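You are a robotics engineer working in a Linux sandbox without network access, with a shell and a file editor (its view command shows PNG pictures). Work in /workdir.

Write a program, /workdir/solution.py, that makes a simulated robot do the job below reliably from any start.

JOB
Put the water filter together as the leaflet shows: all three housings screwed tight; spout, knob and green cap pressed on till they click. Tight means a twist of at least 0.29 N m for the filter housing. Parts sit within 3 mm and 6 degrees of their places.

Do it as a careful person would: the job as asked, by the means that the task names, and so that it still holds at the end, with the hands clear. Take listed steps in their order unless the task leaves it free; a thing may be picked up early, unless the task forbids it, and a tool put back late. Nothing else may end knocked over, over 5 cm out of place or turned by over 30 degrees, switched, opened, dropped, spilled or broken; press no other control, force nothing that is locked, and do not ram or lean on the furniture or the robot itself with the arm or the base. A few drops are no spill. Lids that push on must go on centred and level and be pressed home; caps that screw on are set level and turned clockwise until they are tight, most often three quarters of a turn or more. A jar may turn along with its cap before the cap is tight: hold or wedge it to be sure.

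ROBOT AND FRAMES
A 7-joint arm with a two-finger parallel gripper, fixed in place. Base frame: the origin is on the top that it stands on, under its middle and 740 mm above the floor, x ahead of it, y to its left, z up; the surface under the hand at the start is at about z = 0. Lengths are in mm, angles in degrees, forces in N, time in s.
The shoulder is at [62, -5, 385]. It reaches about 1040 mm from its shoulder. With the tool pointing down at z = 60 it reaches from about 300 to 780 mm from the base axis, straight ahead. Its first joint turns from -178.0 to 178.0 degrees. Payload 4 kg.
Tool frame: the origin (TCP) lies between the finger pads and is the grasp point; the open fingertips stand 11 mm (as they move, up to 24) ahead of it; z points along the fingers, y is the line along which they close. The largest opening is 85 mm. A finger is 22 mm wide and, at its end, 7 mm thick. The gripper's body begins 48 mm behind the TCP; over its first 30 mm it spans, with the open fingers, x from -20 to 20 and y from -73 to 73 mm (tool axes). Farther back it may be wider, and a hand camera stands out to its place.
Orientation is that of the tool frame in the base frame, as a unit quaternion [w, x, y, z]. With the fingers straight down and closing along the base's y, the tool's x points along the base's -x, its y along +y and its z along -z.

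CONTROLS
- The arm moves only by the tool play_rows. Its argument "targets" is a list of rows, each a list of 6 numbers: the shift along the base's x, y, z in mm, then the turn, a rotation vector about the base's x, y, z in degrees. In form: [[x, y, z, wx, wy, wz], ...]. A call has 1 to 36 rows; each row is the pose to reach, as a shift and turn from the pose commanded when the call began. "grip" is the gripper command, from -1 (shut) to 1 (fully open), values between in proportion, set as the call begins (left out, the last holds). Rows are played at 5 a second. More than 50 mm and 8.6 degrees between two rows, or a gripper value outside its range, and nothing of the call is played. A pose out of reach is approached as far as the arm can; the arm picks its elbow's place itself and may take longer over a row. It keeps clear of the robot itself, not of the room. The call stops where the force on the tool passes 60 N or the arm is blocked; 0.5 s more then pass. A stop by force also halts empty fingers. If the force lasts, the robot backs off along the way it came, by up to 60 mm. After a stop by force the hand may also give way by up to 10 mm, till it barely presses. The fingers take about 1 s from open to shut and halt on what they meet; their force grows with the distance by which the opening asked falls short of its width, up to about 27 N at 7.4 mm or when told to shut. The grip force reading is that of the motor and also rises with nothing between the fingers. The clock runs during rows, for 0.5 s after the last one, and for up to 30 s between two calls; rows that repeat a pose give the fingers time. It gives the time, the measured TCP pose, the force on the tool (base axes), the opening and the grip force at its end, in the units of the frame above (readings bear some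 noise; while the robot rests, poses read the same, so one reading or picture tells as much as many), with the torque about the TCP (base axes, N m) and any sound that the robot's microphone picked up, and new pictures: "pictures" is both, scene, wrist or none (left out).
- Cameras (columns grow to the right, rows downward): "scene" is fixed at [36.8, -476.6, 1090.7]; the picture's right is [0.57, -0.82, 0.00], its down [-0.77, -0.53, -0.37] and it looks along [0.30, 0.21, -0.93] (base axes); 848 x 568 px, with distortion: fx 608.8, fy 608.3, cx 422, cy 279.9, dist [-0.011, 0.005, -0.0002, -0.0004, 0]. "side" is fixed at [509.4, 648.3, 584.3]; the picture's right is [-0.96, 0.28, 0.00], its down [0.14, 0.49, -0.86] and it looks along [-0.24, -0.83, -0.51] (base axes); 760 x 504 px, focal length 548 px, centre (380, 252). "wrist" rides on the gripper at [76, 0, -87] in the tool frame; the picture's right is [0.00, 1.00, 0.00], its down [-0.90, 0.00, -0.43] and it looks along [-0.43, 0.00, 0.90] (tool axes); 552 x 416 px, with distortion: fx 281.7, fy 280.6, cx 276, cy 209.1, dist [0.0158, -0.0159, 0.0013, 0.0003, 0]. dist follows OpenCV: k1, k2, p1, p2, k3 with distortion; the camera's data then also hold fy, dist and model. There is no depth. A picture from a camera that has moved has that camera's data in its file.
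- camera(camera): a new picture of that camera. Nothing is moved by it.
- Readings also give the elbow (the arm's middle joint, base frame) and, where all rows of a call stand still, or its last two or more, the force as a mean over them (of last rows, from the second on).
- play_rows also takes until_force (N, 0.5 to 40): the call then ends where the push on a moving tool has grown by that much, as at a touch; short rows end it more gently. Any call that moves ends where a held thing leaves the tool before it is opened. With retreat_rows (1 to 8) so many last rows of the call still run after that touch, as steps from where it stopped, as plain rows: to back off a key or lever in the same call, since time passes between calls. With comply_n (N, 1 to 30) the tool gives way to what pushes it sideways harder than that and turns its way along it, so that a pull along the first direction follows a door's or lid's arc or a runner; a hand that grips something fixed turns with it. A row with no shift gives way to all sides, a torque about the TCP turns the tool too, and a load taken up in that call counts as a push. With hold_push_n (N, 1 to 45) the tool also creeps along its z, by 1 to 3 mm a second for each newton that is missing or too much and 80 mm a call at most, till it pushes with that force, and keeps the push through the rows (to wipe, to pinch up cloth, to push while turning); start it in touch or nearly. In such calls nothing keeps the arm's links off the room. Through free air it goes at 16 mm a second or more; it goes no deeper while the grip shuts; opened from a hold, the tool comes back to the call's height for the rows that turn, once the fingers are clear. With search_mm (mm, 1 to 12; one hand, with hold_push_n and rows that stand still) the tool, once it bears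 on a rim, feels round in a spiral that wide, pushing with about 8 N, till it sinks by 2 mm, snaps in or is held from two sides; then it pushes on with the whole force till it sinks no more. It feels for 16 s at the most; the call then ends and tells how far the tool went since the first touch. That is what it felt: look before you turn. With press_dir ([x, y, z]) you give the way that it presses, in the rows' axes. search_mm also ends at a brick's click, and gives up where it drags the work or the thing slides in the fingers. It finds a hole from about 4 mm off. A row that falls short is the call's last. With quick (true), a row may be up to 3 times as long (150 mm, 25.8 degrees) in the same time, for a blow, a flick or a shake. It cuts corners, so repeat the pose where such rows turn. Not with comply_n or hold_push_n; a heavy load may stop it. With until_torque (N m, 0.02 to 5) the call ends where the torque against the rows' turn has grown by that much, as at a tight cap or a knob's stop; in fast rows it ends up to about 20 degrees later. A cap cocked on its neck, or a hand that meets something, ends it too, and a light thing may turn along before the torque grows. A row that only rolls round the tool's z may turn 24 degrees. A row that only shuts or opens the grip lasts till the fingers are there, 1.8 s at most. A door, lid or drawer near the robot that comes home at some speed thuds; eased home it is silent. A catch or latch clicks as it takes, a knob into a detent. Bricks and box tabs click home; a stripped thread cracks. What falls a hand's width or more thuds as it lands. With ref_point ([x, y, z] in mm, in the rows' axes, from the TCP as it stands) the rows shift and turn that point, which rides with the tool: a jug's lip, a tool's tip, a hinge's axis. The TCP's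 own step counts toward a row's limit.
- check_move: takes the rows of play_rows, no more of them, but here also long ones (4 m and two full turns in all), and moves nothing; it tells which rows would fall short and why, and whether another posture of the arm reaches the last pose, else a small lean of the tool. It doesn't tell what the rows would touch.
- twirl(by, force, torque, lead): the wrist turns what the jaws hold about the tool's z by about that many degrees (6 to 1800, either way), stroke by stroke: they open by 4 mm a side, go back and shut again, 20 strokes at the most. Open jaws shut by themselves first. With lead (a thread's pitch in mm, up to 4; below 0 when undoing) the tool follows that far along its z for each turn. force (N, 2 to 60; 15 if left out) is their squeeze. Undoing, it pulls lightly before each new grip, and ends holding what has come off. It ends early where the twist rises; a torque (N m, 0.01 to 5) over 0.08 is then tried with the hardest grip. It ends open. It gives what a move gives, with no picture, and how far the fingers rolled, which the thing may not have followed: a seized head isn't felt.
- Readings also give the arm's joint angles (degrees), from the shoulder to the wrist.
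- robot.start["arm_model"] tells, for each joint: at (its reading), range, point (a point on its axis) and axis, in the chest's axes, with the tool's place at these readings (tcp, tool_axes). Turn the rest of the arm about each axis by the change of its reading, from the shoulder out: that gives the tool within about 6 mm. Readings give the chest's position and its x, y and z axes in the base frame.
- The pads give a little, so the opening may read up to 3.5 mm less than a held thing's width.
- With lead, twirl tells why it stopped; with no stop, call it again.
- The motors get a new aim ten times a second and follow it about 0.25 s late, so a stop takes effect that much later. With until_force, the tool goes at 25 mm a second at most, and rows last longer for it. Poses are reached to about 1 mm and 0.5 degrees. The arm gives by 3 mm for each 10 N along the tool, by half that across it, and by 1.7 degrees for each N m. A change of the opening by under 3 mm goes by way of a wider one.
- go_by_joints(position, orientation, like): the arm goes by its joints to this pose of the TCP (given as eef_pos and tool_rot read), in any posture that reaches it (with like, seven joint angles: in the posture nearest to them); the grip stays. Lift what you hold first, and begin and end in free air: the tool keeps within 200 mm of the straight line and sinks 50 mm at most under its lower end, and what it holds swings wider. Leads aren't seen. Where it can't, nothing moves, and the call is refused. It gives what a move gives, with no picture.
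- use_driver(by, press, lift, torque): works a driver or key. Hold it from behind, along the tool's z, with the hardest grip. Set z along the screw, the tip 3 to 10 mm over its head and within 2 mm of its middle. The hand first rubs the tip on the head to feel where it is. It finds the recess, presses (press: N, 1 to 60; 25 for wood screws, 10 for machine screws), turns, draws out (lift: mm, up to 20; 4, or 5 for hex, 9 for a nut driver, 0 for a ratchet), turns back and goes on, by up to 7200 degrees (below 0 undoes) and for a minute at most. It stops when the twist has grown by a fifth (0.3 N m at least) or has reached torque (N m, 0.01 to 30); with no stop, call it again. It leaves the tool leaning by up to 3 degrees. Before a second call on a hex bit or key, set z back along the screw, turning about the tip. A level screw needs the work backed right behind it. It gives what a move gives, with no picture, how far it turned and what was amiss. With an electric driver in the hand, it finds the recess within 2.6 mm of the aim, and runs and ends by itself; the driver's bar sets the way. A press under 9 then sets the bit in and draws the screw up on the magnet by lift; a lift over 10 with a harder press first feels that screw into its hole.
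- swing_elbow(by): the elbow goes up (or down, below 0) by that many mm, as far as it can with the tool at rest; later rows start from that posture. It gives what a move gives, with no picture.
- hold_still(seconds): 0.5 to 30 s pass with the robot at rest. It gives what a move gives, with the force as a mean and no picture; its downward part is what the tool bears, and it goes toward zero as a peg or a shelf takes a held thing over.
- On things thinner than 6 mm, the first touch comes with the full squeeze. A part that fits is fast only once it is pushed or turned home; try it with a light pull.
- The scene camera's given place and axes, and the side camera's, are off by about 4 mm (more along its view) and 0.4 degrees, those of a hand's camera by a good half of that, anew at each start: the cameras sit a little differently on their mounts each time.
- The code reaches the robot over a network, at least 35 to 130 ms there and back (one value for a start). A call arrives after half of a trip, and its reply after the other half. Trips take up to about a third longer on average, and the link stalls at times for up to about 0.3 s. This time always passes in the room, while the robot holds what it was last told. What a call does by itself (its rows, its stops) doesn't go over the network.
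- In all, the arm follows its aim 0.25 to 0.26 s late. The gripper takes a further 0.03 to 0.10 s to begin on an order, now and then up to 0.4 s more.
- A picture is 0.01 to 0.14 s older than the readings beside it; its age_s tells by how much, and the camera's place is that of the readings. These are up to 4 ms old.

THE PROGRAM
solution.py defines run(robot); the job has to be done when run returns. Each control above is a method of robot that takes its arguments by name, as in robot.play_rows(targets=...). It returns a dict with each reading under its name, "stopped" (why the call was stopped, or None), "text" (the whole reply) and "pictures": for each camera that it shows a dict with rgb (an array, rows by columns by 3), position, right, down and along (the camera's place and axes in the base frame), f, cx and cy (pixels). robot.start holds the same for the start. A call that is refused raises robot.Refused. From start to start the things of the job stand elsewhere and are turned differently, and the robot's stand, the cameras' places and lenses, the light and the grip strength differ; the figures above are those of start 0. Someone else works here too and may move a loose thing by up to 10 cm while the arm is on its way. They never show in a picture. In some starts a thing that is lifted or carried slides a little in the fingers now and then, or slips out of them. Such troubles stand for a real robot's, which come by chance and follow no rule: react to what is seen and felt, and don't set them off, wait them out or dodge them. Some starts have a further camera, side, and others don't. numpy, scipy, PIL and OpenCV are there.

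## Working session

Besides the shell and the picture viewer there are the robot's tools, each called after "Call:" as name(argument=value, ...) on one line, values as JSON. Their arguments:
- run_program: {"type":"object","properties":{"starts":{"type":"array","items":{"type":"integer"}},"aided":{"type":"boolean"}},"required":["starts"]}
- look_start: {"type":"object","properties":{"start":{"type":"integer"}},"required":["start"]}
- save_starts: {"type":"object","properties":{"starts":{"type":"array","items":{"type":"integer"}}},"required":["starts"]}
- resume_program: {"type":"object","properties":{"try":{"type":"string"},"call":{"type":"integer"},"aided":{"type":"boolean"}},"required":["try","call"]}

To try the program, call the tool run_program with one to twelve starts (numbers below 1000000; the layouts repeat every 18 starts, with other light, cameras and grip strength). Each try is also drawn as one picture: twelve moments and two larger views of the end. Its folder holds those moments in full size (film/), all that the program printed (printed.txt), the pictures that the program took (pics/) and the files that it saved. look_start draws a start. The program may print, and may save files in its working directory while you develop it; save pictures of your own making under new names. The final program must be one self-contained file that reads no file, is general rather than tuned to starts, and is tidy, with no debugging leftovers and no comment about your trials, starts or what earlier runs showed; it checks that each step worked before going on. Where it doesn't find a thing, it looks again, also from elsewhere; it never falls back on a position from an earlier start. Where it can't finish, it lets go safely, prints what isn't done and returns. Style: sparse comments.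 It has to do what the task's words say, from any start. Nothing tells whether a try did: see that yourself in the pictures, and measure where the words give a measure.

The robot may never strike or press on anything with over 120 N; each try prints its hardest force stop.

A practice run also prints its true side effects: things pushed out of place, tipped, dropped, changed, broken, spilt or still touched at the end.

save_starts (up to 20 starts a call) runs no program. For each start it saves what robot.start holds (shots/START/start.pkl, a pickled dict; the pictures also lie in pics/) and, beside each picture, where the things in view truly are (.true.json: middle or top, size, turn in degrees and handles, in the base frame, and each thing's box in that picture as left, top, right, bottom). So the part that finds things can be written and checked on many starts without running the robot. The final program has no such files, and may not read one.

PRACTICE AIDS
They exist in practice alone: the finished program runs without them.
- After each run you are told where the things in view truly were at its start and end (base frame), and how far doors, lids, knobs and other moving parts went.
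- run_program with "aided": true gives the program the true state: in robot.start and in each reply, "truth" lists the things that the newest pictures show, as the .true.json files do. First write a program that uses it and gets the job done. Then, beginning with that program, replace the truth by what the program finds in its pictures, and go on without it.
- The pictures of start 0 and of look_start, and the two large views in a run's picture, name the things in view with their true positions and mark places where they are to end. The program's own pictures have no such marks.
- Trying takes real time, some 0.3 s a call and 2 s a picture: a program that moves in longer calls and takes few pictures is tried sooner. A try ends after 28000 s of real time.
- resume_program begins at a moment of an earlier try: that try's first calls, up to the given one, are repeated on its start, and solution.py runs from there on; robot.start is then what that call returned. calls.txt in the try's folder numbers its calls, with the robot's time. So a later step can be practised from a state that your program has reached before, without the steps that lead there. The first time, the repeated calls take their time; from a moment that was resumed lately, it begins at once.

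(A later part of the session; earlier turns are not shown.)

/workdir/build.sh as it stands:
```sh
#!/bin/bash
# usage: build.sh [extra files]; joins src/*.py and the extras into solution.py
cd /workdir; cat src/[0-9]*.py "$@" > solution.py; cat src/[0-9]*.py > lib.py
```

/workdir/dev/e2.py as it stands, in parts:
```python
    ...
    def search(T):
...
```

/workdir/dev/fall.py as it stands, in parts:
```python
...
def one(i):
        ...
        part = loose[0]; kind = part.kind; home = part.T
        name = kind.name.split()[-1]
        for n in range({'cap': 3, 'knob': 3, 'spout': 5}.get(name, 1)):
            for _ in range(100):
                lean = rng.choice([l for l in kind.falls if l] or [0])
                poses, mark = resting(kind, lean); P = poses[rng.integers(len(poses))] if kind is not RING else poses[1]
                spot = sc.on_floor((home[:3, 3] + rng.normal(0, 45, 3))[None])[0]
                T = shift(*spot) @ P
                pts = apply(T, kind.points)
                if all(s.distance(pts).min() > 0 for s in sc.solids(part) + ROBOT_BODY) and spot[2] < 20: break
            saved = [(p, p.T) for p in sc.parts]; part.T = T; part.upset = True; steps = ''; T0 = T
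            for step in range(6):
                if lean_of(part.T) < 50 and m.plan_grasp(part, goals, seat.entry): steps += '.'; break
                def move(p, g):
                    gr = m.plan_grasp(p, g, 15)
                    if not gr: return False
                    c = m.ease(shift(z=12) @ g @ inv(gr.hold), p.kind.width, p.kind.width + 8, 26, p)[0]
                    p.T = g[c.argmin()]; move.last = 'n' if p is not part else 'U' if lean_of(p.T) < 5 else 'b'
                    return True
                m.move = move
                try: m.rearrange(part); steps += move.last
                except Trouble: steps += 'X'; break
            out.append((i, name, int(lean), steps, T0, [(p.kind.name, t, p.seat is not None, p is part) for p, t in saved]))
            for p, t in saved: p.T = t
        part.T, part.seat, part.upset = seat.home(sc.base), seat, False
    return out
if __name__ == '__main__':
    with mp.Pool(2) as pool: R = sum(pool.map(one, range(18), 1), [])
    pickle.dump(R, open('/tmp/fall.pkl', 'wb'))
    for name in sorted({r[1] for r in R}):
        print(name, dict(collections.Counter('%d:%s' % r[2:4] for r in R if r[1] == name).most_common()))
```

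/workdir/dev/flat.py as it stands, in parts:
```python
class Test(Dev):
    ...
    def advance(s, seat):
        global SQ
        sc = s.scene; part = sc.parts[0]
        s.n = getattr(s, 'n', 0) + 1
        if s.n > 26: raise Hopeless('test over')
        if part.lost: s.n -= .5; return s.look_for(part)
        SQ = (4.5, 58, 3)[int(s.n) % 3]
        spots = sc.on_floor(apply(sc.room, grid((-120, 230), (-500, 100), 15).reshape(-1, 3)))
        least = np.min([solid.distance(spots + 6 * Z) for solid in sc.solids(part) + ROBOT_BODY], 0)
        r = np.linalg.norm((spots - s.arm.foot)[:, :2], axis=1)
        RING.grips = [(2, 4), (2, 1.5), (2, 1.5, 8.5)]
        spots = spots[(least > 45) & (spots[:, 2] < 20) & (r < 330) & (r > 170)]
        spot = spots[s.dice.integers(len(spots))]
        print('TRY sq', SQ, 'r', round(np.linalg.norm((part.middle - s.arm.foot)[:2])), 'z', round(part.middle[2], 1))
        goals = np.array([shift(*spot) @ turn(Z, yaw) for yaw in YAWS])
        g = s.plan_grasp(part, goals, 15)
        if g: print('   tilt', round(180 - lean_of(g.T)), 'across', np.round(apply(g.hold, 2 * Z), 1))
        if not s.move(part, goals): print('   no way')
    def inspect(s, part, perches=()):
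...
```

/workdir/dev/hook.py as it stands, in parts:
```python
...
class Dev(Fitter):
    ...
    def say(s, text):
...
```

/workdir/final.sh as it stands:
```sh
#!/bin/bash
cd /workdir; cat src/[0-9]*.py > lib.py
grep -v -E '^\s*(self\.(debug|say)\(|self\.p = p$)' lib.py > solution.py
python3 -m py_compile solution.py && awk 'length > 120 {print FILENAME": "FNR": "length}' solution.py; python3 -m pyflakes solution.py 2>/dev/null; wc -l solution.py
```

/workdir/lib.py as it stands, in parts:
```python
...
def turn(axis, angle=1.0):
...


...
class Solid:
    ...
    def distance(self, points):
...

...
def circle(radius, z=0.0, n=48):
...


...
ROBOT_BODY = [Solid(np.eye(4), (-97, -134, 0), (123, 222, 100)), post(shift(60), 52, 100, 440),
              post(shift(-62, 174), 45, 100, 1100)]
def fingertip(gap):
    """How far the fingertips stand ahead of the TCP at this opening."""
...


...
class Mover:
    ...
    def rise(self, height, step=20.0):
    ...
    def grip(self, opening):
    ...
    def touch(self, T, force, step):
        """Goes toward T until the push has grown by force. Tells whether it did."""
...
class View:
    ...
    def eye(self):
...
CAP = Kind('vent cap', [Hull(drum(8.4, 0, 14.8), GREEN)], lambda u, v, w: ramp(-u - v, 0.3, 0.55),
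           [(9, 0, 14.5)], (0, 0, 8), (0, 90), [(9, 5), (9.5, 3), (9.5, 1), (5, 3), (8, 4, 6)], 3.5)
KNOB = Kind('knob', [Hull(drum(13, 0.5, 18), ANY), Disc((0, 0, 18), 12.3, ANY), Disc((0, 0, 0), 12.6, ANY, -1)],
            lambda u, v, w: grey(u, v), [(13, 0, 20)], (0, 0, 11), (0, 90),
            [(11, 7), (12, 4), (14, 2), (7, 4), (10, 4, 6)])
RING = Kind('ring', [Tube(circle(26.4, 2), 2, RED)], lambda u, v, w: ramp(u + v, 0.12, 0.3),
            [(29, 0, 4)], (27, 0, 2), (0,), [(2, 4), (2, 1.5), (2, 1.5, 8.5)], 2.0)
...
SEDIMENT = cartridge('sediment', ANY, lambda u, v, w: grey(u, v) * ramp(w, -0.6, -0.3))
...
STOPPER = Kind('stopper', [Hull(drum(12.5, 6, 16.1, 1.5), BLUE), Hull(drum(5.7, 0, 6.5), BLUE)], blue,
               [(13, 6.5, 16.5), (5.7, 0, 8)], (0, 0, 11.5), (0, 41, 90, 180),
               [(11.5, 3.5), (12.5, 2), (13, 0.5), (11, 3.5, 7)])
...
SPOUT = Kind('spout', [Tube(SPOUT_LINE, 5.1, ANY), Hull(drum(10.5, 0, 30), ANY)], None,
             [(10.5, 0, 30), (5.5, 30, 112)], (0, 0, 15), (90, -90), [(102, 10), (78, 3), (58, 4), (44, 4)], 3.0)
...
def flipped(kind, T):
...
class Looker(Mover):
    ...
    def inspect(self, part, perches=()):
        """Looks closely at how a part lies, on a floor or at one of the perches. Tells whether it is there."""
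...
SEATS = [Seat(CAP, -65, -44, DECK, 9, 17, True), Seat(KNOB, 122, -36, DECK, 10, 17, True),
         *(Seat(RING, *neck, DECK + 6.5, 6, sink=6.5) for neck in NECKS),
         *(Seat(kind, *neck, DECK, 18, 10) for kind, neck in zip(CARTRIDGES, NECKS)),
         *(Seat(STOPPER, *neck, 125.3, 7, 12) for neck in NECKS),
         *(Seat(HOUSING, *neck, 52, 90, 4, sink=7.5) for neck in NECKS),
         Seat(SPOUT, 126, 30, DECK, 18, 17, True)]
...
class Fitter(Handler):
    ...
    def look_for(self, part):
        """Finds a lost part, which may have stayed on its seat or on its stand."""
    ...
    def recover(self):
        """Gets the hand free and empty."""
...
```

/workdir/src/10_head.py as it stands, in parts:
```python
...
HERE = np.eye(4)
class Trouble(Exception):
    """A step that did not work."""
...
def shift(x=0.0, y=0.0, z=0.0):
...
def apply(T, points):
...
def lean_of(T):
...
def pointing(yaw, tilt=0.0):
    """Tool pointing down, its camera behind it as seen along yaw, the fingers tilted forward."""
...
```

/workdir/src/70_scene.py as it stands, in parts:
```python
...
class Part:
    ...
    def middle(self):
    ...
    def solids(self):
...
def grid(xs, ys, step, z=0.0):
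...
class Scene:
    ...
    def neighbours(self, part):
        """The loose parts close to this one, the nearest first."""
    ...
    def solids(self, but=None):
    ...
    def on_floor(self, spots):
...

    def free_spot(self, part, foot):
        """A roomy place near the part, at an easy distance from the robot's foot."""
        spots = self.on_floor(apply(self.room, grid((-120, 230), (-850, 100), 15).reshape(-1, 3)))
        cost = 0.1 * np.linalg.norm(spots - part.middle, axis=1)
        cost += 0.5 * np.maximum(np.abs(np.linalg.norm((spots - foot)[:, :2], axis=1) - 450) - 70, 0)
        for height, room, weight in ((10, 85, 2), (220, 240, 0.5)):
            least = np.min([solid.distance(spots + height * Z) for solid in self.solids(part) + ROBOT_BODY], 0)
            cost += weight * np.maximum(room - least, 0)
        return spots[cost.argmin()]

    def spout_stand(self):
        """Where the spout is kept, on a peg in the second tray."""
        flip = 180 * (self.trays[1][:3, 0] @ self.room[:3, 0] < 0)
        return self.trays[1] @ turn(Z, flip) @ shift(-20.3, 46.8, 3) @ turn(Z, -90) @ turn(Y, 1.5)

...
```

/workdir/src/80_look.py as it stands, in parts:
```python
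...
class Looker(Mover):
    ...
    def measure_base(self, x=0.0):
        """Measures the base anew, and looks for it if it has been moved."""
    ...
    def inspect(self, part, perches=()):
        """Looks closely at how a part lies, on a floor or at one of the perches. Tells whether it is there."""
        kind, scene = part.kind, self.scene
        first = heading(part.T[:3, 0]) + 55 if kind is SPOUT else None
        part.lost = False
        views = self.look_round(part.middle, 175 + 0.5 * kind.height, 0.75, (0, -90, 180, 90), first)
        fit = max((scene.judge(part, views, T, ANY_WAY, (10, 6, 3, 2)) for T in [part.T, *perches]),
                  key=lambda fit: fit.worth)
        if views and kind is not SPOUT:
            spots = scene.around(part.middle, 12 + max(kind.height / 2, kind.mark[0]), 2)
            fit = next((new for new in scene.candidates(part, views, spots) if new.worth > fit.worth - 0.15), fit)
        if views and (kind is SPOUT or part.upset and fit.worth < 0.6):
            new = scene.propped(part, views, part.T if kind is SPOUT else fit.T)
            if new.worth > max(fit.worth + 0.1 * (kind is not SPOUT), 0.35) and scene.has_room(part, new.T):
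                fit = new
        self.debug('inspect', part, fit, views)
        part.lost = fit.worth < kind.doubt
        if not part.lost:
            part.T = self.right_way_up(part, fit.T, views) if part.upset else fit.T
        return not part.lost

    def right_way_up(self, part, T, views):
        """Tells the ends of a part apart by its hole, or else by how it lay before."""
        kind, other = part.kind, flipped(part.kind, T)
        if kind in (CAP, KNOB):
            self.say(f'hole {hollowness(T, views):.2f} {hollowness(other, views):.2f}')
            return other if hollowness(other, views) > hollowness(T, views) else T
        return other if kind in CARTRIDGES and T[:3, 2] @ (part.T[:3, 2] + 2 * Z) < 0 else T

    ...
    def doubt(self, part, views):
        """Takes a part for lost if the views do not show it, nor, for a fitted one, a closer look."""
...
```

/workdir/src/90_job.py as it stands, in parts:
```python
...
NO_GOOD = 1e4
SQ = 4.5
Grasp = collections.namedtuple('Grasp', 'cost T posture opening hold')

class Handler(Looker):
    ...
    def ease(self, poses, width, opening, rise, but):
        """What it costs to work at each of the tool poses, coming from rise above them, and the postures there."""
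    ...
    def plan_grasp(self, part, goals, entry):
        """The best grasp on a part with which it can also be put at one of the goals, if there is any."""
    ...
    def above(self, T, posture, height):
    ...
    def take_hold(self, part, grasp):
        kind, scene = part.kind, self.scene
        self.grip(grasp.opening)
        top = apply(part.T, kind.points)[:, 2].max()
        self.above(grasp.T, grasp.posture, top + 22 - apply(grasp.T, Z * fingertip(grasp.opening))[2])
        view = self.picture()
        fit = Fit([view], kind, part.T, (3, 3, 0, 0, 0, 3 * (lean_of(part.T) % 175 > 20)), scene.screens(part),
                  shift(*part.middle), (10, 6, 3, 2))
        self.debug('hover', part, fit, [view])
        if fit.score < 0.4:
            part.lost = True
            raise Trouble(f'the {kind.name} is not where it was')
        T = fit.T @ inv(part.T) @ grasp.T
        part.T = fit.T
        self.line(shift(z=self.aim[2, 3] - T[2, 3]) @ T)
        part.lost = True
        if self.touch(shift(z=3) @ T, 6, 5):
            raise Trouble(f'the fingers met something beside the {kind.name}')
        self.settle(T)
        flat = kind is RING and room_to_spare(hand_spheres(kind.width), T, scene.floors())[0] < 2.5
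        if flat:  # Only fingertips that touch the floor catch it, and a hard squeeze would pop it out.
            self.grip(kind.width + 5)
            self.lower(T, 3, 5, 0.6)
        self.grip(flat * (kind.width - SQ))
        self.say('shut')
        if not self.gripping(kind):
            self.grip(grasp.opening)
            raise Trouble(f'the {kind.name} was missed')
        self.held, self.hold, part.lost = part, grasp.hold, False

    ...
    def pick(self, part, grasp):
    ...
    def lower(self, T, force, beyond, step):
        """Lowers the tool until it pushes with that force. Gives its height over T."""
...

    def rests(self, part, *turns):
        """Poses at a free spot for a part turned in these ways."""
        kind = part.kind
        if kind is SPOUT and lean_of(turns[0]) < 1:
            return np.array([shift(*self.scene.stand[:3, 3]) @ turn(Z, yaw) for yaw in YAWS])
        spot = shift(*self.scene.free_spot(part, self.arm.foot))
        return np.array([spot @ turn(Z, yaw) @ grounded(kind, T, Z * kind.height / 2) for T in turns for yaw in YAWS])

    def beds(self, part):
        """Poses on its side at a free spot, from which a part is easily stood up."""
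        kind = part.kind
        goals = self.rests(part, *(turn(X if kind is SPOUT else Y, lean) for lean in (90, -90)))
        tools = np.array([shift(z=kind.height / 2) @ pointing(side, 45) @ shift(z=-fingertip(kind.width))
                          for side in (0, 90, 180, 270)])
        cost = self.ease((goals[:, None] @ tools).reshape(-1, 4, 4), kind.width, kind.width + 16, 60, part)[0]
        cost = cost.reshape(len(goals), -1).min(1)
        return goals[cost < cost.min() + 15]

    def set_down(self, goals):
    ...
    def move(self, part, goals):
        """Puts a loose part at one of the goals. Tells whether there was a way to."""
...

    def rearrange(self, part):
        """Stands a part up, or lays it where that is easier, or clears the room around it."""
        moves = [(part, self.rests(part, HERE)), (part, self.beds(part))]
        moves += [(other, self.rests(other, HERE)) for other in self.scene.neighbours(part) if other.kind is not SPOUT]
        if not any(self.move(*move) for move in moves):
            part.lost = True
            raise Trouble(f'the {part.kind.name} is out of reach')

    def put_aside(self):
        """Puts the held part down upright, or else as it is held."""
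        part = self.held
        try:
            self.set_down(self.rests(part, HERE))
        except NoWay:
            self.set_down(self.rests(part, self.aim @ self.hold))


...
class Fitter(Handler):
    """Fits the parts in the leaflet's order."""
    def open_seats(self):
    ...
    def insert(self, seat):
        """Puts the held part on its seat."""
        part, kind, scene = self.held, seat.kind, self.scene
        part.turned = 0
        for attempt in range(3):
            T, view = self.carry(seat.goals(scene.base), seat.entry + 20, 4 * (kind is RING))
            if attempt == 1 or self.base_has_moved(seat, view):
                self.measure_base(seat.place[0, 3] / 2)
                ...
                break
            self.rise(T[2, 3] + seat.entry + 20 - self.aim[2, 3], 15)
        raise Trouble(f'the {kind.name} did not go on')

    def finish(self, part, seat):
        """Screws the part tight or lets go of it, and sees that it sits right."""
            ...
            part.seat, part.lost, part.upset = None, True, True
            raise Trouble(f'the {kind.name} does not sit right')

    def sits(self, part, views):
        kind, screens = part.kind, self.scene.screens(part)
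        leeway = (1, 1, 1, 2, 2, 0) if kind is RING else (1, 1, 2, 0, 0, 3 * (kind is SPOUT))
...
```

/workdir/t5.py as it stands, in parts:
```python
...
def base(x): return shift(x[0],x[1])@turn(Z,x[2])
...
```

Call:
run_program(starts=[1801,1811], aided=true)

```text
start 1801: the program ran to its end; ended at 1175 s after 544 calls; force stops 0; side effects: none; picture: runs/031_start1801/film.png
truly, at the start (base frame, mm): water filter base middle [363.0, -123.0, 29.0], turned -95.0 degrees; sealing ring middle [219.0, 276.0, 14.0], turned -90.0 degrees; sediment cartridge middle [457.0, 229.0, 50.0], turned 75.0 degrees; cartridge stopper middle [75.0, 314.0, 8.0], turned -57.0 degrees; sealing ring middle [219.0, 195.0, 14.0], turned -90.0 degrees; carbon cartridge middle [441.0, 139.0, 50.0], turned -100.0 degrees; cartridge stopper middle [373.0, 83.0, 13.0], turned -158.0 degrees; sealing ring middle [219.0, 114.0, 14.0], turned -90.0 degrees; mineral cartridge middle [385.0, 280.0, 50.0], turned 21.0 degrees; cartridge stopper middle [312.0, 227.0, 12.0], turned -100.0 degrees; filter housing middle [408.0, -363.0, 64.0], turned -11.0 degrees; filter housing middle [186.0, -500.0, 64.0], turned 95.0 degrees; filter housing middle [394.0, -463.0, 64.0], turned -60.0 degrees; filter spout middle [269.0, -424.0, 74.0], turned -90.0 degrees; flow knob middle [191.0, -284.0, 10.0], turned -71.0 degrees; vent cap middle [525.0, -472.0, 7.0], turned -119.0 degrees
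truly, at the end (base frame, mm): water filter base middle [363.0, -123.0, 29.0], turned -95.0 degrees; sealing ring middle [219.0, 276.0, 14.0], turned -90.0 degrees; sediment cartridge middle [457.0, 229.0, 50.0], turned 75.0 degrees; cartridge stopper middle [75.0, 314.0, 8.0], turned -57.0 degrees; sealing ring middle [219.0, 195.0, 14.0], turned -90.0 degrees; carbon cartridge middle [441.0, 139.0, 50.0], turned -100.0 degrees; cartridge stopper middle [373.0, 83.0, 13.0], turned -158.0 degrees; sealing ring middle [295.0, 27.0, 25.0], turned 177.0 degrees; mineral cartridge middle [385.0, 280.0, 50.0], turned 21.0 degrees; cartridge stopper middle [312.0, 227.0, 12.0], turned -100.0 degrees; filter housing middle [408.0, -363.0, 64.0], turned -11.0 degrees; filter housing middle [186.0, -500.0, 64.0], turned 95.0 degrees; filter housing middle [394.0, -463.0, 64.0], turned -60.0 degrees; filter spout middle [269.0, -424.0, 74.0], turned -90.0 degrees; flow knob middle [191.0, -284.0, 10.0], turned -71.0 degrees; vent cap middle [525.0, -472.0, 7.0], turned -119.0 degrees
Giving up, as test over. Not fitted: vent cap, knob, ring, ring, ring, sediment cartridge, carbon cartridge, mineral cartridge, stopper, stopper, stopper, housing, housing, housing, spout 543 calls; 4 troubles

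start 1811: the program ran to its end; ended at 1380 s after 649 calls; force stops 0; side effects: none; picture: runs/031_start1811/film.png
truly, at the start (base frame, mm): water filter base middle [331.0, -187.0, 29.0], turned -90.0 degrees; sealing ring middle [219.0, 226.0, 14.0], turned -90.0 degrees; sediment cartridge middle [336.0, 82.0, 50.0], turned -140.0 degrees; cartridge stopper middle [123.0, 233.0, 8.0], turned -32.0 degrees; sealing ring middle [219.0, 145.0, 14.0], turned -90.0 degrees; carbon cartridge middle [453.0, -197.0, 46.0], turned -114.0 degrees; cartridge stopper middle [368.0, 230.0, 12.0], turned 96.0 degrees; sealing ring middle [219.0, 64.0, 14.0], turned -90.0 degrees; mineral cartridge middle [547.0, 72.0, 46.0], turned -64.0 degrees; cartridge stopper middle [287.0, 180.0, 12.0], turned 60.0 degrees; filter housing middle [386.0, -475.0, 64.0], turned 49.0 degrees; filter housing middle [111.0, -338.0, 60.0], turned -111.0 degrees; filter housing middle [248.0, -611.0, 64.0], turned 102.0 degrees; filter spout middle [305.0, -505.0, 74.0], turned -90.0 degrees; flow knob middle [175.0, -691.0, 10.0], turned 88.0 degrees; vent cap middle [188.0, -482.0, 11.0], turned -168.0 degrees
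truly, at the end (base frame, mm): water filter base middle [331.0, -187.0, 29.0], turned -90.0 degrees; sealing ring middle [219.0, 226.0, 14.0], turned -90.0 degrees; sediment cartridge middle [336.0, 82.0, 50.0], turned -140.0 degrees; cartridge stopper middle [123.0, 233.0, 8.0], turned -32.0 degrees; sealing ring middle [219.0, 145.0, 14.0], turned -90.0 degrees; carbon cartridge middle [453.0, -197.0, 46.0], turned -114.0 degrees; cartridge stopper middle [368.0, 230.0, 12.0], turned 96.0 degrees; sealing ring middle [190.0, -115.0, 2.0], turned 178.0 degrees; mineral cartridge middle [547.0, 72.0, 46.0], turned -64.0 degrees; cartridge stopper middle [287.0, 180.0, 12.0], turned 60.0 degrees; filter housing middle [386.0, -475.0, 64.0], turned 49.0 degrees; filter housing middle [111.0, -338.0, 60.0], turned -111.0 degrees; filter housing middle [248.0, -611.0, 64.0], turned 102.0 degrees; filter spout middle [305.0, -505.0, 74.0], turned -90.0 degrees; flow knob middle [175.0, -691.0, 10.0], turned 88.0 degrees; vent cap middle [188.0, -482.0, 11.0], turned -168.0 degrees
Giving up, as test over. Not fitted: vent cap, knob, ring, ring, ring, sediment cartridge, carbon cartridge, mineral cartridge, stopper, stopper, stopper, housing, housing, housing, spout 648 calls; 2 troubles
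```

```bash
cd /workdir && cat > dev/flatlog.py <<'E'
import sys,re
for d in sys.argv[1:]:
    out=''; print(d)
    for l in open(d+'/log.txt'):
        l=re.sub(r'\s+',' ',l).strip()
        if l.startswith('TRY'): print(out); out=l[4:]
        elif l.startswith('tilt'): out+=' t'+l.split()[1]
        elif l.startswith('no way'): out+=' NOWAY'
        elif m:=re.search(r'lowered 3: \[(.*?)\]',l): out+=' low%s'%m[1].split()[-1]
        elif m:=re.search(r'shut gap (\S+) F \[(.*?)\]',l): out+=' gap%s F%s'%(m[1],m[2].split()[-1])
        elif 'SLID' in l: out+=' SLID'
        elif l.startswith('Trying'): out+=' !'+l[17:45]
    print(out)
E
python3 dev/flatlog.py runs/031_*
```

```text
runs/031_start1801

sq 58 r 196 z 14.0 t15 gap57.4 F0.3 SLID low2.4
sq 3 r 190 z 3.0 t22 low-1.6 gap57.2 F3.1 low0.5
sq 4.5 r 191 z 2.9 t30 low-1.3 gap56.7 F3.2 low1.2
sq 58 r 193 z 3.1 t24 low-1.6 gap57.4 F4.6 low1.1
sq 3 r 207 z 3.1 t22 low-1.6 gap57.6 F2.8 low0.6
sq 4.5 r 230 z 2.4 t21 low-0.7 gap57.1 F2.7 low1.3
sq 58 r 193 z 3.0 t21 !the ring is not where it was
sq 3 r 217 z 3.2 t23 low-1.5 gap56.9 F2.9 SLID low0.5
sq 4.5 r 240 z 2.7 t22 low-0.6 gap57.1 F3.1 low1.9
sq 58 r 223 z 2.7 t15 low-1.5 gap55.9 F6.5 !a part slipped out of the fi
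sq 4.5 r 222 z 2.7 t23 low-1.3 gap57.0 F3.1 low0.9
sq 58 r 235 z 2.8 t15 low-1.9 gap57.5 F4.5 low0.6
sq 3 r 281 z 3.2 t0 low-2.8 gap57.5 F3.2 low-0.4
sq 4.5 r 269 z 6.8 t1 low-2.4 gap58.0 F2.9 low-0.2
sq 58 r 283 z 7.0 t0 low-2.8 gap57.4 F3.1 low-0.2
sq 3 r 259 z 3.0 t16 low-2. gap57.9 F3.3 low0.5
sq 4.5 r 190 z 2.9 t22 low-1. gap57.5 F3. low1.1
sq 58 r 173 z 3.1 t22 low-2. gap57.5 F4.5 !a move ended early: the held
sq 3 r 195 z 2.9 t23 low-1.6 gap57.3 F3.5 low0.8
sq 4.5 r 177 z 3.1 t23 low-1.1 gap57.6 F2.7 !a move ended early: the held
sq 3 r 237 z 25.4 NOWAY
sq 4.5 r 237 z 25.4 NOWAY
sq 58 r 237 z 25.4 NOWAY
sq 3 r 237 z 25.4 NOWAY
runs/031_start1811

sq 58 r 172 z 14.0 t30 gap57.9 F0.4 SLID low2.4
sq 3 r 206 z 3.7 t23 low-2.3 gap57.6 F3.2 low0.4
sq 4.5 r 250 z 3.2 t22 low-1.8 gap57.3 F2.7 low0.8
sq 58 r 194 z 3.3 t22 low-2.3 gap57.8 F3.6 low0.8
sq 3 r 194 z 3.5 t23 low-2.2 gap57.3 F3.3 SLID low0.9
sq 4.5 r 194 z 3.3 t23 low-2. gap57.9 F3.5 low0.8
sq 58 r 278 z 3.4 t22 low-2.4 gap57.2 F3. low0.9
sq 3 r 184 z 3.2 t15 low-2. gap57.3 F3.4 low0.5
sq 4.5 r 308 z 3.0 t15 low-1.9 gap57.1 F3.4 low0.7
sq 58 r 194 z 3.3 t22 low-1.9 gap57.5 F2.9 low0.9
sq 3 r 208 z 2.8 t23 low-1.6 gap56.7 F4.3 low0.9
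sq 4.5 r 216 z 2.9 t15 low-1.8 gap56.8 F3.8 low0.6
sq 58 r 295 z 3.1 t0 low-2.7 gap57.6 F4.6 low0.1
sq 3 r 283 z 3.8 t23 low-2.5 gap56.6 F3.3 SLID low0.4
sq 4.5 r 217 z 3.3 t23 low-2. gap57.2 F3.4 low0.7
sq 58 r 268 z 2.9 t0 low-2.5 gap56.6 F4.6 low0.1
sq 3 r 322 z 2.9 t7 low-2.4 gap57.7 F3. low0.2
sq 4.5 r 231 z 3.0 t15 low-2. gap57.7 F3.2 low0.4
sq 58 r 262 z 4.2 t15 !a part slipped out of the fi
sq 3 r 258 z 3.5 t15 low-2.2 gap57.3 F2.7 low0.6
sq 4.5 r 239 z 3.2 t15 low-1.7 gap56.8 F2.6 low1.1
sq 58 r 247 z 4.2 t23 !a part slipped out of the fi
sq 4.5 r 251 z 3.8 t15 low-2.4 gap57.0 F2.7 low0.7
sq 58 r 249 z 3.0 t22 low-1.6 gap56.8 F4.9 low0.9
sq 3 r 207 z 2.9 t23 low-1.3 gap57.6 F3. low0.6
```

```bash
cd /workdir && python3 - <<'E'
from dev.ed import sub, cut
J='src/90_job.py'; S='src/70_scene.py'
sub(J, "SQ = 4.5\n", "")
sub(J, "self.grip(flat * (kind.width - SQ))", "self.grip(kind.width - 3.5 if flat else 0)")
cut(S, "    def free_spot(self, part, foot):", "    def spout_stand(self):", '''    def crowding(self, spots, part, foot):
        """How cramped each of the spots is for a part, and how awkward its distance from the robot's foot."""
        cost = 0.5 * np.maximum(np.abs(np.linalg.norm((spots - foot)[:, :2], axis=1) - 450) - 70, 0)
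        for height, room, weight in ((10, 85, 2), (220, 240, 0.5)):
            least = np.min([solid.distance(spots + height * Z) for solid in self.solids(part) + ROBOT_BODY], 0)
            cost += weight * np.maximum(room - least, 0)
        return cost

    def free_spot(self, part, foot, away=None):
        """A roomy place near the part, if need be away from another."""
        spots = self.on_floor(apply(self.room, grid((-120, 230), (-850, 100), 15).reshape(-1, 3)))
        cost = self.crowding(spots, part, foot) + 0.1 * np.linalg.norm(spots - part.middle, axis=1)
        if away:
            cost += 0.6 * np.maximum(200 - np.linalg.norm(spots - away.middle, axis=1), 0)
        return spots[cost.argmin()]

''')
sub(J, "    def rests(self, part, *turns):", "    def rests(self, part, *turns, away=None):")
sub(J, "self.scene.free_spot(part, self.arm.foot))", "self.scene.free_spot(part, self.arm.foot, away))")
sub(J, "for lean in (90, -90)))\n", "for lean in (90, -90)), away=part)\n")
cut(J, "    def rearrange(self, part):", "    def put_aside(self):", '''    def drag(self, part):
        """Draws a part a little way toward more room, with the shut fingertips on it. Tells whether there was a way."""
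        scene, kind = self.scene, part.kind
        ways = circle(45, 0, 24)
        spot = scene.on_floor(part.middle[None])
        way = ways[sum(scene.crowding(spot + s * ways, part, self.arm.foot) for s in (0.3, 0.6, 1)).argmin()]
        top = part.middle + Z * (0 if kind is RING else kind.width / 2 if lean_of(part.T) % 175 > 50 else kind.height / 2)
        poses = np.array([shift(*top) @ pointing(yaw, tilt) @ shift(7 * np.sign(tilt), 0, -fingertip(0) - 2)
                          for yaw in YAWS for tilt in range(-45, 46, 15)])
        cost, postures = self.ease(poses, 0, 0, 60, part)
        cost += self.ease(shift(*way) @ poses, 0, 0, 45, part)[0]
        if cost.min() > NO_GOOD / 2 or top[2] > 70:
            return False
        self.say(f'DRAG {kind.name} {np.round(way)} cost {cost.min():.0f}')
        self.grip(0)
        self.above(poses[cost.argmin()], postures[cost.argmin()], 50)
        part.lost = part.upset = True
        self.lower(poses[cost.argmin()], 3, 25, 1.5)
        start = self.aim
        self.touch(shift(*way - 1.5 * Z * (kind is not RING)) @ self.aim, 12, 3)
        part.T = shift(*(self.aim - start)[:2, 3]) @ part.T
        self.rise(50)
        return True

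    def rearrange(self, part):
        """Stands a part up, or lays it where that is easier, or clears the room around it."""
        moves = [(part, self.rests(part, HERE)), (part, self.beds(part))]
        moves += [(other, self.rests(other, HERE, away=part)) for other in self.scene.neighbours(part)
                  if other.kind not in (RING, SPOUT)]
        if not any(self.move(*move) for move in moves) and not self.drag(part):
            part.lost = True
            raise Trouble(f'the {part.kind.name} is out of reach')

''')
E
./final.sh; grep -n "def pointing" -A3 src/10_head.py
```

```text
solution.py: 1444: 122
1783 solution.py
73:def pointing(yaw, tilt=0.0):
74-    """Tool pointing down, its camera behind it as seen along yaw, the fingers tilted forward."""
75-    return turn(Z, yaw) @ turn(Y, 180 - tilt)
76-
```

```bash
cd /workdir && grep -l -E "^ +~.* pop" runs/0*/log.txt; python3 - <<'E'
from dev.ed import sub, cut
J='src/90_job.py'; L='src/80_look.py'
sub(J, """        top = part.middle + Z * (0 if kind is RING else kind.width / 2 if lean_of(part.T) % 175 > 50 else kind.height / 2)
        poses = np.array([shift(*top) @ pointing(yaw, tilt) @ shift(7 * np.sign(tilt), 0, -fingertip(0) - 2)
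""", """        thickness = kind.width if 50 < lean_of(part.T) < 130 else kind.height
        top = part.middle + Z * thickness / 2
        poses = np.array([shift(*top) @ pointing(yaw, tilt) @ shift(-7 * np.sign(tilt), 0, -fingertip(0) - 2)
""")
sub(J, """            self.rise(T[2, 3] + seat.entry + 20 - self.aim[2, 3], 15)
        raise Trouble(f'the {kind.name} did not go on')
""", """            self.rise(T[2, 3] + seat.entry + 20 - self.aim[2, 3], 15)
        self.review()
        raise Trouble(f'the {kind.name} did not go on')
""")
sub(J, """            raise Trouble(f'the {kind.name} does not sit right')
""", """            raise Trouble(f'the {kind.name} does not sit right')
        if not self.open_seats():
            self.review()
""")
s=open(L).read()
s+='''
    def review(self):
        """Sees that what has been fitted is still on the base."""
        views = self.measure_base()
        for part in self.scene.parts:
            if part.seat:
                self.doubt(part, views)
'''
open(L,'w').write(s)
E
tail -c 900 src/80_look.py; head -5 src/90_job.py; ./final.sh
python3 - <<'E'
import re
s=open('/workdir/dev/fall.py').read()
s=s.replace("                m.move = move\n","""                m.move = move
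                def drag(p):
                    t = {}
                    m.grip = m.above = m.lower = m.rise = m.say = lambda *a: None
                    m.aim = np.eye(4)
                    def touch(T, *a): m.aim = T
                    m.touch = touch
                    ok = Fitter.drag(m, p); p.lost = False; move.last = 'd'
                    return ok
                m.drag = drag
""").replace("pts = apply(T, kind.points)","pts = apply(T, circle(28.4, 2) if kind is RING else kind.points)").replace("range(6)","range(7)")
open('/workdir/dev/fall.py','w').write(s)
E
export OMP_NUM_THREADS=1 OPENBLAS_NUM_THREADS=1; nohup python3 -m dev.fall > /tmp/fall.txt 2>&1; cat /tmp/fall.txt
```

```text
rm(part.middle - p) > 15 for p in refuted):
                    refuted.append(part.middle)
                    if self.inspect(part):
                        return
        part.T = last
        raise Hopeless(f'the {kind.name} was not found')

    def doubt(self, part, views):
        """Takes a part for lost if the views do not show it, nor, for a fitted one, a closer look."""
        scene = self.scene
        if scene.shows(part, views) or part.seat and scene.shows(part, self.look_round(part.middle, 230, 0.5)):
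            return
        self.say(f'DOUBT {part.kind.name}')
        part.lost, part.upset, part.seat = True, part.upset or bool(part.seat), None

    def review(self):
        """Sees that what has been fitted is still on the base."""
        views = self.measure_base()
        for part in self.scene.parts:
            if part.seat:
                self.doubt(part, views)


# ---------------------------------------------------------------- handling the parts

YAWS = np.arange(0, 360, 10)
1794 solution.py
Still running in the background as job /tmp/bash_jobs.1000/249c48d12c71 (pid 8320).
```

```bash
cd /workdir; cat /tmp/fall.txt; python3 -m dev.why ring cap knob cartridge spout stopper
```

```text
cap {'90:bU.': 35, '90:U.': 13, '90:bbU.': 3, '90:dU.': 1, '90:ndbU.': 1, '90:ndU.': 1}
cartridge {'90:U.': 32, '90:bU.': 19, '90:ddbU.': 1, '90:ndbU.': 1, '90:dbU.': 1}
housing {'180:bU.': 39, '90:bU.': 8, '90:U.': 7}
knob {'90:bU.': 26, '90:U.': 20, '90:bbU.': 2, '90:ndbU.': 1, '90:ndU.': 1, '90:dbbU.': 1, '90:nndbU.': 1, '90:nbU.': 1, '90:nnnbU.': 1}
ring {'0:.': 52, '0:nnd.': 1, '0:U.': 1}
spout {'-90:U.': 38, '90:U.': 36, '90:bU.': 10, '-90:bU.': 6}
stopper {'180:bU.': 18, '41:.': 11, '90:U.': 9, '90:bU.': 7, '180:dbU.': 2, '41:bU.': 1, '180:nndbU.': 1, '180:nnnnnnn': 1, '90:nbU.': 1, '90:ndbU.': 1, '180:ndbU.': 1, '90:dbU.': 1}
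```

```bash
cd /workdir && cat > dev/awk.py <<'E'

class Test(Dev):
    """turns a stopper over, drags things, then fits cap, knob and one ring, cartridge, stopper"""
    def survey(s):
        super().survey(); sc = s.scene
        get = lambda kind: next(p for p in sc.parts if p.kind is kind)
        def lay(p):
            s.inspect(p); s.move(p, s.beds(p))
        def steps():
            p = get(STOPPER); yield lambda: lay(p)
            yield lambda: s.move(p, s.rests(p, turn(X, 180)))
            yield lambda: s.drag(p)
            yield lambda: s.look_for(p)
            for q in [q for q in sc.parts if q.kind is STOPPER and q is not p]: q.kind = copy.copy(STOPPER)
            for kind in (CAP, KNOB, SEDIMENT):
                p = get(kind); yield lambda: lay(p)
                yield lambda: s.drag(p)
                yield lambda: s.look_for(p)
            p = get(RING); yield lambda: s.move(p, s.rests(p, HERE))
            yield lambda: s.drag(p)
            yield lambda: s.look_for(p)
            for q in [q for q in sc.parts if q.kind is RING and q is not p]: q.kind = copy.copy(RING)
        for step in steps():
            try: print('STEP', step())
            except Trouble as e:
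                print('Trying', e); s.recover()
                for p in sc.parts:
                    if p.lost: s.look_for(p)
        SEATS[:] = [SEATS[k] for k in (0, 1, 2, 5, 8)]
    def elbow_room(s, shifts): return [9]
E
./build.sh dev/hook.py dev/awk.py
```

```text
(no output)
```

Call:
run_program(starts=[1802,1809], aided=true)

```text
start 1802: the program ran to its end; ended at 1381 s after 533 calls; force stops 0; side effects: none; picture: runs/032_start1802/film.png
truly, at the start (base frame, mm): water filter base middle [322.0, 131.0, 29.0], turned -95.0 degrees; sealing ring middle [219.0, 576.0, 14.0], turned -90.0 degrees; sediment cartridge middle [519.0, 492.0, 46.0], turned -57.0 degrees; cartridge stopper middle [540.0, 420.0, 8.0], turned -16.0 degrees; sealing ring middle [219.0, 495.0, 14.0], turned -90.0 degrees; carbon cartridge middle [404.0, 501.0, 50.0], turned -132.0 degrees; cartridge stopper middle [455.0, 215.0, 8.0], turned 155.0 degrees; sealing ring middle [219.0, 414.0, 14.0], turned -90.0 degrees; mineral cartridge middle [406.0, 589.0, 50.0], turned 123.0 degrees; cartridge stopper middle [70.0, 610.0, 8.0], turned -160.0 degrees; filter housing middle [372.0, -178.0, 64.0], turned 8.0 degrees; filter housing middle [540.0, -116.0, 60.0], turned -126.0 degrees; filter housing middle [383.0, -98.0, 64.0], turned -91.0 degrees; filter spout middle [305.0, -155.0, 74.0], turned -90.0 degrees; flow knob middle [257.0, -175.0, 14.0], turned -123.0 degrees; vent cap middle [252.0, -231.0, 11.0], turned -124.0 degrees
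truly, at the end (base frame, mm): water filter base middle [322.0, 131.0, 29.0], turned -96.0 degrees; sealing ring middle [219.0, 576.0, 14.0], turned -90.0 degrees; sediment cartridge middle [336.0, 238.0, 86.0], turned 34.0 degrees; cartridge stopper middle [337.0, 237.0, 140.0], turned 139.0 degrees; sealing ring middle [219.0, 495.0, 14.0], turned -90.0 degrees; carbon cartridge middle [404.0, 501.0, 50.0], turned -132.0 degrees; cartridge stopper middle [455.0, 215.0, 8.0], turned 155.0 degrees; sealing ring middle [337.0, 238.0, 42.0], turned -59.0 degrees; mineral cartridge middle [406.0, 589.0, 50.0], turned 123.0 degrees; cartridge stopper middle [70.0, 610.0, 8.0], turned -160.0 degrees; filter housing middle [372.0, -178.0, 64.0], turned 8.0 degrees; filter housing middle [540.0, -116.0, 60.0], turned -126.0 degrees; filter housing middle [383.0, -98.0, 64.0], turned -91.0 degrees; filter spout middle [306.0, -155.0, 74.0], turned -89.0 degrees; flow knob middle [265.0, 14.0, 51.0], turned 35.0 degrees; vent cap middle [275.0, 201.0, 47.0], turned -92.0 degrees
The water filter is put together. 528 calls; 1 troubles

start 1809: the program ran to its end; ended at 1671 s after 643 calls; force stops 0; side effects: none; picture: runs/032_start1809/film.png
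truly, at the start (base frame, mm): water filter base middle [310.0, -31.0, 29.0], turned 58.0 degrees; sealing ring middle [219.0, 376.0, 14.0], turned -90.0 degrees; sediment cartridge middle [596.0, 335.0, 46.0], turned -51.0 degrees; cartridge stopper middle [382.0, 186.0, 12.0], turned -18.0 degrees; sealing ring middle [219.0, 295.0, 14.0], turned -90.0 degrees; carbon cartridge middle [368.0, 339.0, 50.0], turned -13.0 degrees; cartridge stopper middle [445.0, 204.0, 12.0], turned -57.0 degrees; sealing ring middle [219.0, 214.0, 14.0], turned -90.0 degrees; mineral cartridge middle [294.0, 326.0, 50.0], turned 98.0 degrees; cartridge stopper middle [443.0, 372.0, 12.0], turned 94.0 degrees; filter housing middle [422.0, -277.0, 64.0], turned -102.0 degrees; filter housing middle [214.0, -297.0, 64.0], turned 57.0 degrees; filter housing middle [358.0, -373.0, 64.0], turned 94.0 degrees; filter spout middle [300.0, -330.0, 74.0], turned -90.0 degrees; flow knob middle [247.0, -373.0, 14.0], turned -139.0 degrees; vent cap middle [74.0, -254.0, 7.0], turned -47.0 degrees
truly, at the end (base frame, mm): water filter base middle [310.0, -30.0, 29.0], turned 58.0 degrees; sealing ring middle [219.0, 376.0, 14.0], turned -90.0 degrees; sediment cartridge middle [249.0, -119.0, 86.0], turned -11.0 degrees; cartridge stopper middle [250.0, -119.0, 140.0], turned 26.0 degrees; sealing ring middle [219.0, 295.0, 14.0], turned -90.0 degrees; carbon cartridge middle [368.0, 339.0, 50.0], turned -13.0 degrees; cartridge stopper middle [445.0, 204.0, 12.0], turned -57.0 degrees; sealing ring middle [250.0, -120.0, 42.0], turned -65.0 degrees; mineral cartridge middle [294.0, 326.0, 50.0], turned 98.0 degrees; cartridge stopper middle [443.0, 372.0, 12.0], turned 94.0 degrees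; filter housing middle [422.0, -277.0, 64.0], turned -102.0 degrees; filter housing middle [214.0, -297.0, 64.0], turned 57.0 degrees; filter housing middle [358.0, -373.0, 64.0], turned 94.0 degrees; filter spout middle [300.0, -330.0, 74.0], turned -90.0 degrees; flow knob middle [413.0, 50.0, 51.0], turned -46.0 degrees; vent cap middle [322.0, -114.0, 47.0], turned 104.0 degrees
The water filter is put together. 640 calls; 2 troubles
```

```bash
cd /workdir && for d in runs/032_*; do echo $d; grep -E "stopper|STOPPER|DRAG|Trying|lowered 12|felt" $d/log.txt | sed 's/  */ /g; s/\[[0-9, ]*\] score/s/; s/ p \[[^]]*\]//; s/ gap.*//' | cut -c1-120; done
```

```text
runs/032_start1802
 inspect stopper s 0.81 seen 2.5 lean 0 worth 0.78 err [-0.3 -0.4 0.2] true tilt 0
 34 116.8 MOVE stopper from lean 0 to 90 cost 225
 hover stopper s 0.97 seen 0.7 lean 0 err [ 0.1 -1.2 0.2] true tilt 0
 held stopper s 0.80 seen 0.7 lean 90 same 0.63 err [ 1.8 -0.9 0.7] true tilt 90
 inspect stopper s 0.77 seen 3.7 lean 90 worth 0.67 err [ 0.2 -0.4 0.3] true tilt 90
 63 175.3 MOVE stopper from lean 90 to 180 cost 154
 hover stopper s 0.85 seen 1.0 lean 90 err [-0.4 -0.3 0.3] true tilt 90
 held stopper s 0.66 seen 1.0 lean 180 same 0.57 err [-0.3 0.3 0.8] true tilt 179
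 inspect stopper s 0.87 seen 2.5 lean 1 worth 0.83 err [ 0.5 -0.7 -5. ] true tilt 180
 90 240.1 DRAG stopper [-43. 12. 0.] cost 1
 again stopper s 0.85 seen 1.0 lean 0 worth 0.77 err [-0.1 -0.5 0.2] true tilt 180
 inspect stopper s 0.79 seen 2.6 lean 2 worth 0.76 err [-0.3 -0.8 -4.5] true tilt 180
Trying the vent cap is not where it was
 154 423.5 DRAG vent cap [ 12. -43. 0.] cost 165
 222 609.5 DRAG knob [ 32. -32. 0.] cost 1
 294 815.8 DRAG sediment cartridge [-45. 0. 0.] cost 2
 341 958.4 DRAG ring [-39. -22. 0.] cost 1
 435 1193.9 felt: [0.7 0.2 1.3]
STOPPER 503 1329.6
 hover stopper s 0.97 seen 0.7 lean 2 err [ 0. -0.4 -4.5] true tilt 180
 held stopper s 0.77 seen 0.7 lean 0 same 0.69 err [ 0.3 -0.3 -5. ] true tilt 178
 519 1359.5 lowered 12: [ 0.3 -0.5 2.1]
 seated stopper s 0.98 seen 0.6 lean 0 err [ 0.2 -0.2 -5.5] true tilt 180
runs/032_start1809
 inspect stopper s 0.89 seen 2.2 lean 0 worth 0.84 err [0.2 0.9 0.2] true tilt 0
 33 105.3 MOVE stopper from lean 0 to 90 cost 148
 hover stopper s 0.82 seen 0.8 lean 0 err [0.5 0.9 0.2] true tilt 0
 held stopper s 0.71 seen 0.9 lean 90 same 0.70 err [ 0.6 1.4 -0.1] true tilt 90
 inspect stopper s 0.73 seen 3.7 lean 89 worth 0.57 err [0.6 0.7 0.2] true tilt 90
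 62 185.4 MOVE stopper from lean 89 to 180 cost 158
 hover stopper s 0.78 seen 1.0 lean 89 err [0.7 0.8 0.2] true tilt 90
 held stopper s 0.65 seen 1.0 lean 180 same 0.23 err [0.4 0.9 1.3] true tilt 179
 inspect stopper s 0.90 seen 2.6 lean 1 worth 0.86 err [ 0.7 1. -6.1] true tilt 179
 89 253.5 DRAG stopper [-43. 12. 0.] cost 1
 again stopper s 0.70 seen 1.0 lean 0 worth 0.64 err [0.3 0.3 0.2] true tilt 180
 inspect stopper s 0.89 seen 2.6 lean 0 worth 0.85 err [ 0.3 0.5 -4.8] true tilt 180
 156 428.0 DRAG vent cap [-43. 12. 0.] cost 1
 219 606.0 DRAG knob [ 39. -23. 0.] cost 1
 294 831.5 DRAG sediment cartridge [-43. -12. 0.] cost 2
 345 976.9 DRAG ring [12. 43. 0.] cost 24
Trying again, as a part slipped out of the fingers.
Trying again, as a part slipped out of the fingers.
STOPPER 613 1612.3
 hover stopper s 0.92 seen 0.7 lean 0 err [ 0.6 0.1 -4.8] true tilt 180
 held stopper s 0.81 seen 0.7 lean 0 same 0.80 err [ 1. 0.9 -4.9] true tilt 180
 631 1648.7 lowered 12: [0.7 0.1 1.5]
 seated stopper s 0.91 seen 0.6 lean 0 err [ 0.1 0.4 -5. ] true tilt 180
```

```bash
cd /workdir && python3 - <<'E'
from dev.ed import sub, cut
L='src/80_look.py'
sub(L, "part.T = self.right_way_up(part, fit.T, views) if part.upset else fit.T", "part.T = self.right_way_up(part, fit.T, views)")
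sub(L, '''        """Tells the ends of a part apart by its hole, or else by how it lay before."""
        kind, other = part.kind, flipped(part.kind, T)
        if kind in (CAP, KNOB):
''', '''        """Tells the ends of a part apart by the height of its head, by its hole, or else by how it lay before."""
        kind, other = part.kind, flipped(part.kind, T)
        if kind is STOPPER and abs(T[2, 2]) > 0.95:
            head = apply(T, [11 * Z])
            low = (head - self.scene.on_floor(head))[0, 2] < 8
            return T @ shift(z=22) @ turn(X, 180) if low == (T[2, 2] > 0) else T
        if kind in (CAP, KNOB) and part.upset:
''')
E
grep -A60 "DRAG ring" runs/032_start1809/log.txt | head -8 | sed 's/  */ /g' | cut -c1-150; awk '/^RING/{p=1} /^SEDIMENT/{p=0} p' runs/032_start1809/log.txt | grep -v "base base"| sed 's/  */ /g; s/\[[0-9, ]*\] score/s/; s/ p \[[^]]*\]//' | cut -c1-130;  grep -h -A4 -E "DRAG (vent|knob|sed)" runs/032_*/log.txt | grep -E "DRAG|lowered|again" | sed 's/  */ /g; s/\[[0-9, ]*\] score/s/; s/ p \[[^]]*\]//' | cut -c1-110
```

```text
 345 976.9 DRAG ring [12. 43. 0.] cost 24 gap 66.5 F [-0.5 -0.4 -0.6] 
 350 992.0 lowered 3: [-0.5 -0.6 -7.8] gap 0.0 F [-0.6 0. 0.7] stop
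STEP True
 base base [355, 357] score 0.99 seen 2.0 p [-0.1 0.1 0. 0. 0. 0. ] lean 0 
 again ring [359, 361] score 1.00 seen 2.0 p [ 1.1 -5.7 -3. 0.2 -0.3 -2.8] lean 0 worth 0.91 err [0.3 1.1 1. ] true tilt 0
 inspect ring [366, 371, 374, 376] score 0.95 seen 4.0 p [ 2. -3.2 -7.1 0.2 -0.4 3.6] lean 0 worth 0.91 err [0.3 0.9 0.9] true tilt 0
STEP None
VENT CAP 376 1078.7
RING 473 1280.1
 hover ring s 0.93 seen 1.0 lean 0 err [-0.1 0.9 0.9] true tilt 0
 484 1299.8 lowered 3: [ 0. 0.1 -1.2] gap 63.6 F [-0.5 -0.5 0.4] stop
 485 1300.9 shut gap 56.8 F [-0.5 -0.7 3.9] 
 ~ 486 play_rows stopped in row 3: the held thing left the tool; the commanded pose is now the measured one 
Trying again, as a part slipped out of the fingers.
RING 488 1306.1
 again ring s 0.99 seen 2.0 lean 1 worth 0.90 err [-0.4 0.9 0.7] true tilt 0
 inspect ring s 0.98 seen 4.0 lean 0 worth 0.94 err [-0.2 0.7 1. ] true tilt 0
RING 510 1360.8
 hover ring s 0.90 seen 1.0 lean 0 err [0.1 0.3 1. ] true tilt 0
 519 1375.5 lowered 3: [ 0.1 0.5 -1.2] gap 63.1 F [0.3 0.4 0.2] stop
 520 1376.7 shut gap 57.0 F [-1. -0.6 4.2] 
 ~ 521 play_rows stopped in row 3: the held thing left the tool; the commanded pose is now the measured one 
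Trying again, as a part slipped out of the fingers.
RING 523 1381.8
 again ring s 1.00 seen 2.0 lean 0 worth 0.90 err [0.4 1.3 0.3] true tilt 0
 inspect ring s 0.97 seen 4.0 lean 0 worth 0.93 err [0.4 1. 1.1] true tilt 0
RING 545 1447.3
 hover ring s 0.94 seen 1.0 lean 0 err [0.8 0.5 1.1] true tilt 0
 554 1460.6 lowered 3: [ 0. -0.2 -1.3] gap 63.2 F [ 0.4 -0.2 1.3] stop
 555 1461.9 shut gap 56.8 F [-0.2 -0.9 3.3] 
 held ring s 0.88 seen 1.0 lean 1 same 0.85 err [0.8 0.9 0.4] true tilt 0
 561 1473.3 lowered 3: [ 0.8 -0.4 0.9] gap 56.8 F [ 0.4 -0.8 -1. ] stop
 seated ring s 0.87 seen 0.5 lean 0 err [0.6 0.5 0.2] true tilt 0
 154 423.5 DRAG vent cap [ 12. -43. 0.] cost 165 gap 85.4 F [0.3 1.1 0.3] 
 157 436.6 lowered 3: [ 0. -0.1 -0.3] gap 0.0 F [ 0.4 -0.8 0.4] stop
 again vent cap s 0.70 seen 1.5 lean 0 worth 0.56 err [-0.5 -1. 0.2] true tilt 0
 222 609.5 DRAG knob [ 32. -32. 0.] cost 1 gap 34.4 F [-0.8 -0.2 0.1] 
 226 622.9 lowered 3: [ 0.1 -0.1 -3.1] gap 0.1 F [-0.4 0.3 -0.1] stop
 again knob s 0.71 seen 2.0 lean 92 worth 0.64 err [-1.1 -1.5 0.9] true tilt 85
 294 815.8 DRAG sediment cartridge [-45. 0. 0.] cost 2 gap 42.7 F [ 0. -0.4 0.4] 
 298 831.4 lowered 3: [-0.2 0.2 -3.3] gap 0.0 F [-0.5 0. -0.1] stop
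 again sediment cartridge s 0.97 seen 2.0 lean 91 worth 0.88 err [ 0.9 -0.4 1.1] true tilt 90
 156 428.0 DRAG vent cap [-43. 12. 0.] cost 1 gap 26.3 F [ 0.4 0.4 -0.2] 
 160 440.3 lowered 3: [-0.3 -0.8 -3.1] gap 0.0 F [-0.5 0.7 -0.1] stop
 again vent cap s 0.92 seen 2.0 lean 0 worth 0.83 err [0.4 1.2 0.2] true tilt 180
 219 606.0 DRAG knob [ 39. -23. 0.] cost 1 gap 34.3 F [-0.1 0.4 -0.1] 
 224 621.3 lowered 3: [-0.6 -0.4 -2.7] gap 0.0 F [-0.7 1.1 0.4] stop
 again knob s 0.90 seen 2.0 lean 0 worth 0.82 err [-0.3 1.3 0. ] true tilt 0
 294 831.5 DRAG sediment cartridge [-43. -12. 0.] cost 2 gap 42.7 F [-0.1 -1.2 0.8] 
 298 847.9 lowered 3: [ 0.3 -0.4 -3.3] gap 0.1 F [ 0.1 0.2 -0.2] stop
 again sediment cartridge s 0.89 seen 2.0 lean 90 worth 0.80 err [0.2 1.1 0.2] true tilt 90
```

```bash
cd /workdir && python3 - <<'E'
from dev.ed import sub
sub('src/90_job.py', "        self.grip(kind.width - 3.5 if flat else 0)\n", "            self.rise(-DEEP)\n        self.grip(kind.width - 3.5 if flat else 0)\n")
s=open('dev/flat.py').read()
s=s.replace("global SQ","global DEEP").replace("SQ = (4.5, 58, 3)[int(s.n) % 3]","k = int(s.n) % 4; DEEP = (0, 1.2, 0, 1.2)[k]").replace("'TRY sq', SQ,","'TRY v', k,").replace("s.n > 26","s.n > 33")
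s=s.replace("RING.grips = [(2, 4), (2, 1.5), (2, 1.5, 8.5)]","RING.grips = [(2, 4), (2, 1.5)] if k < 2 else [(2, 4), (2, 1.5, 8.5)]").replace("(r < 330) & (r > 170)","(r < 560) & (r > 330)")
s=s.replace("        if g: print(","        if g and k > 1 and part.middle[2] < 10:\n            real = s.ease; s.ease = lambda poses, *a: (lambda c, q: (c + 200 * (poses[:, 2, 2] < -0.97), q))(*real(poses, *a))\n            g = s.plan_grasp(part, goals, 15); del s.ease\n        if g: print(")
s=s.replace("        if not s.move(part, goals): print('   no way')","        if not g: return print('   no way')\n        s.pick(part, g); s.set_down(goals)")
open('dev/flat.py','w').write(s)
E
./build.sh dev/hook.py dev/flat.py
```

```text
(no output)
```

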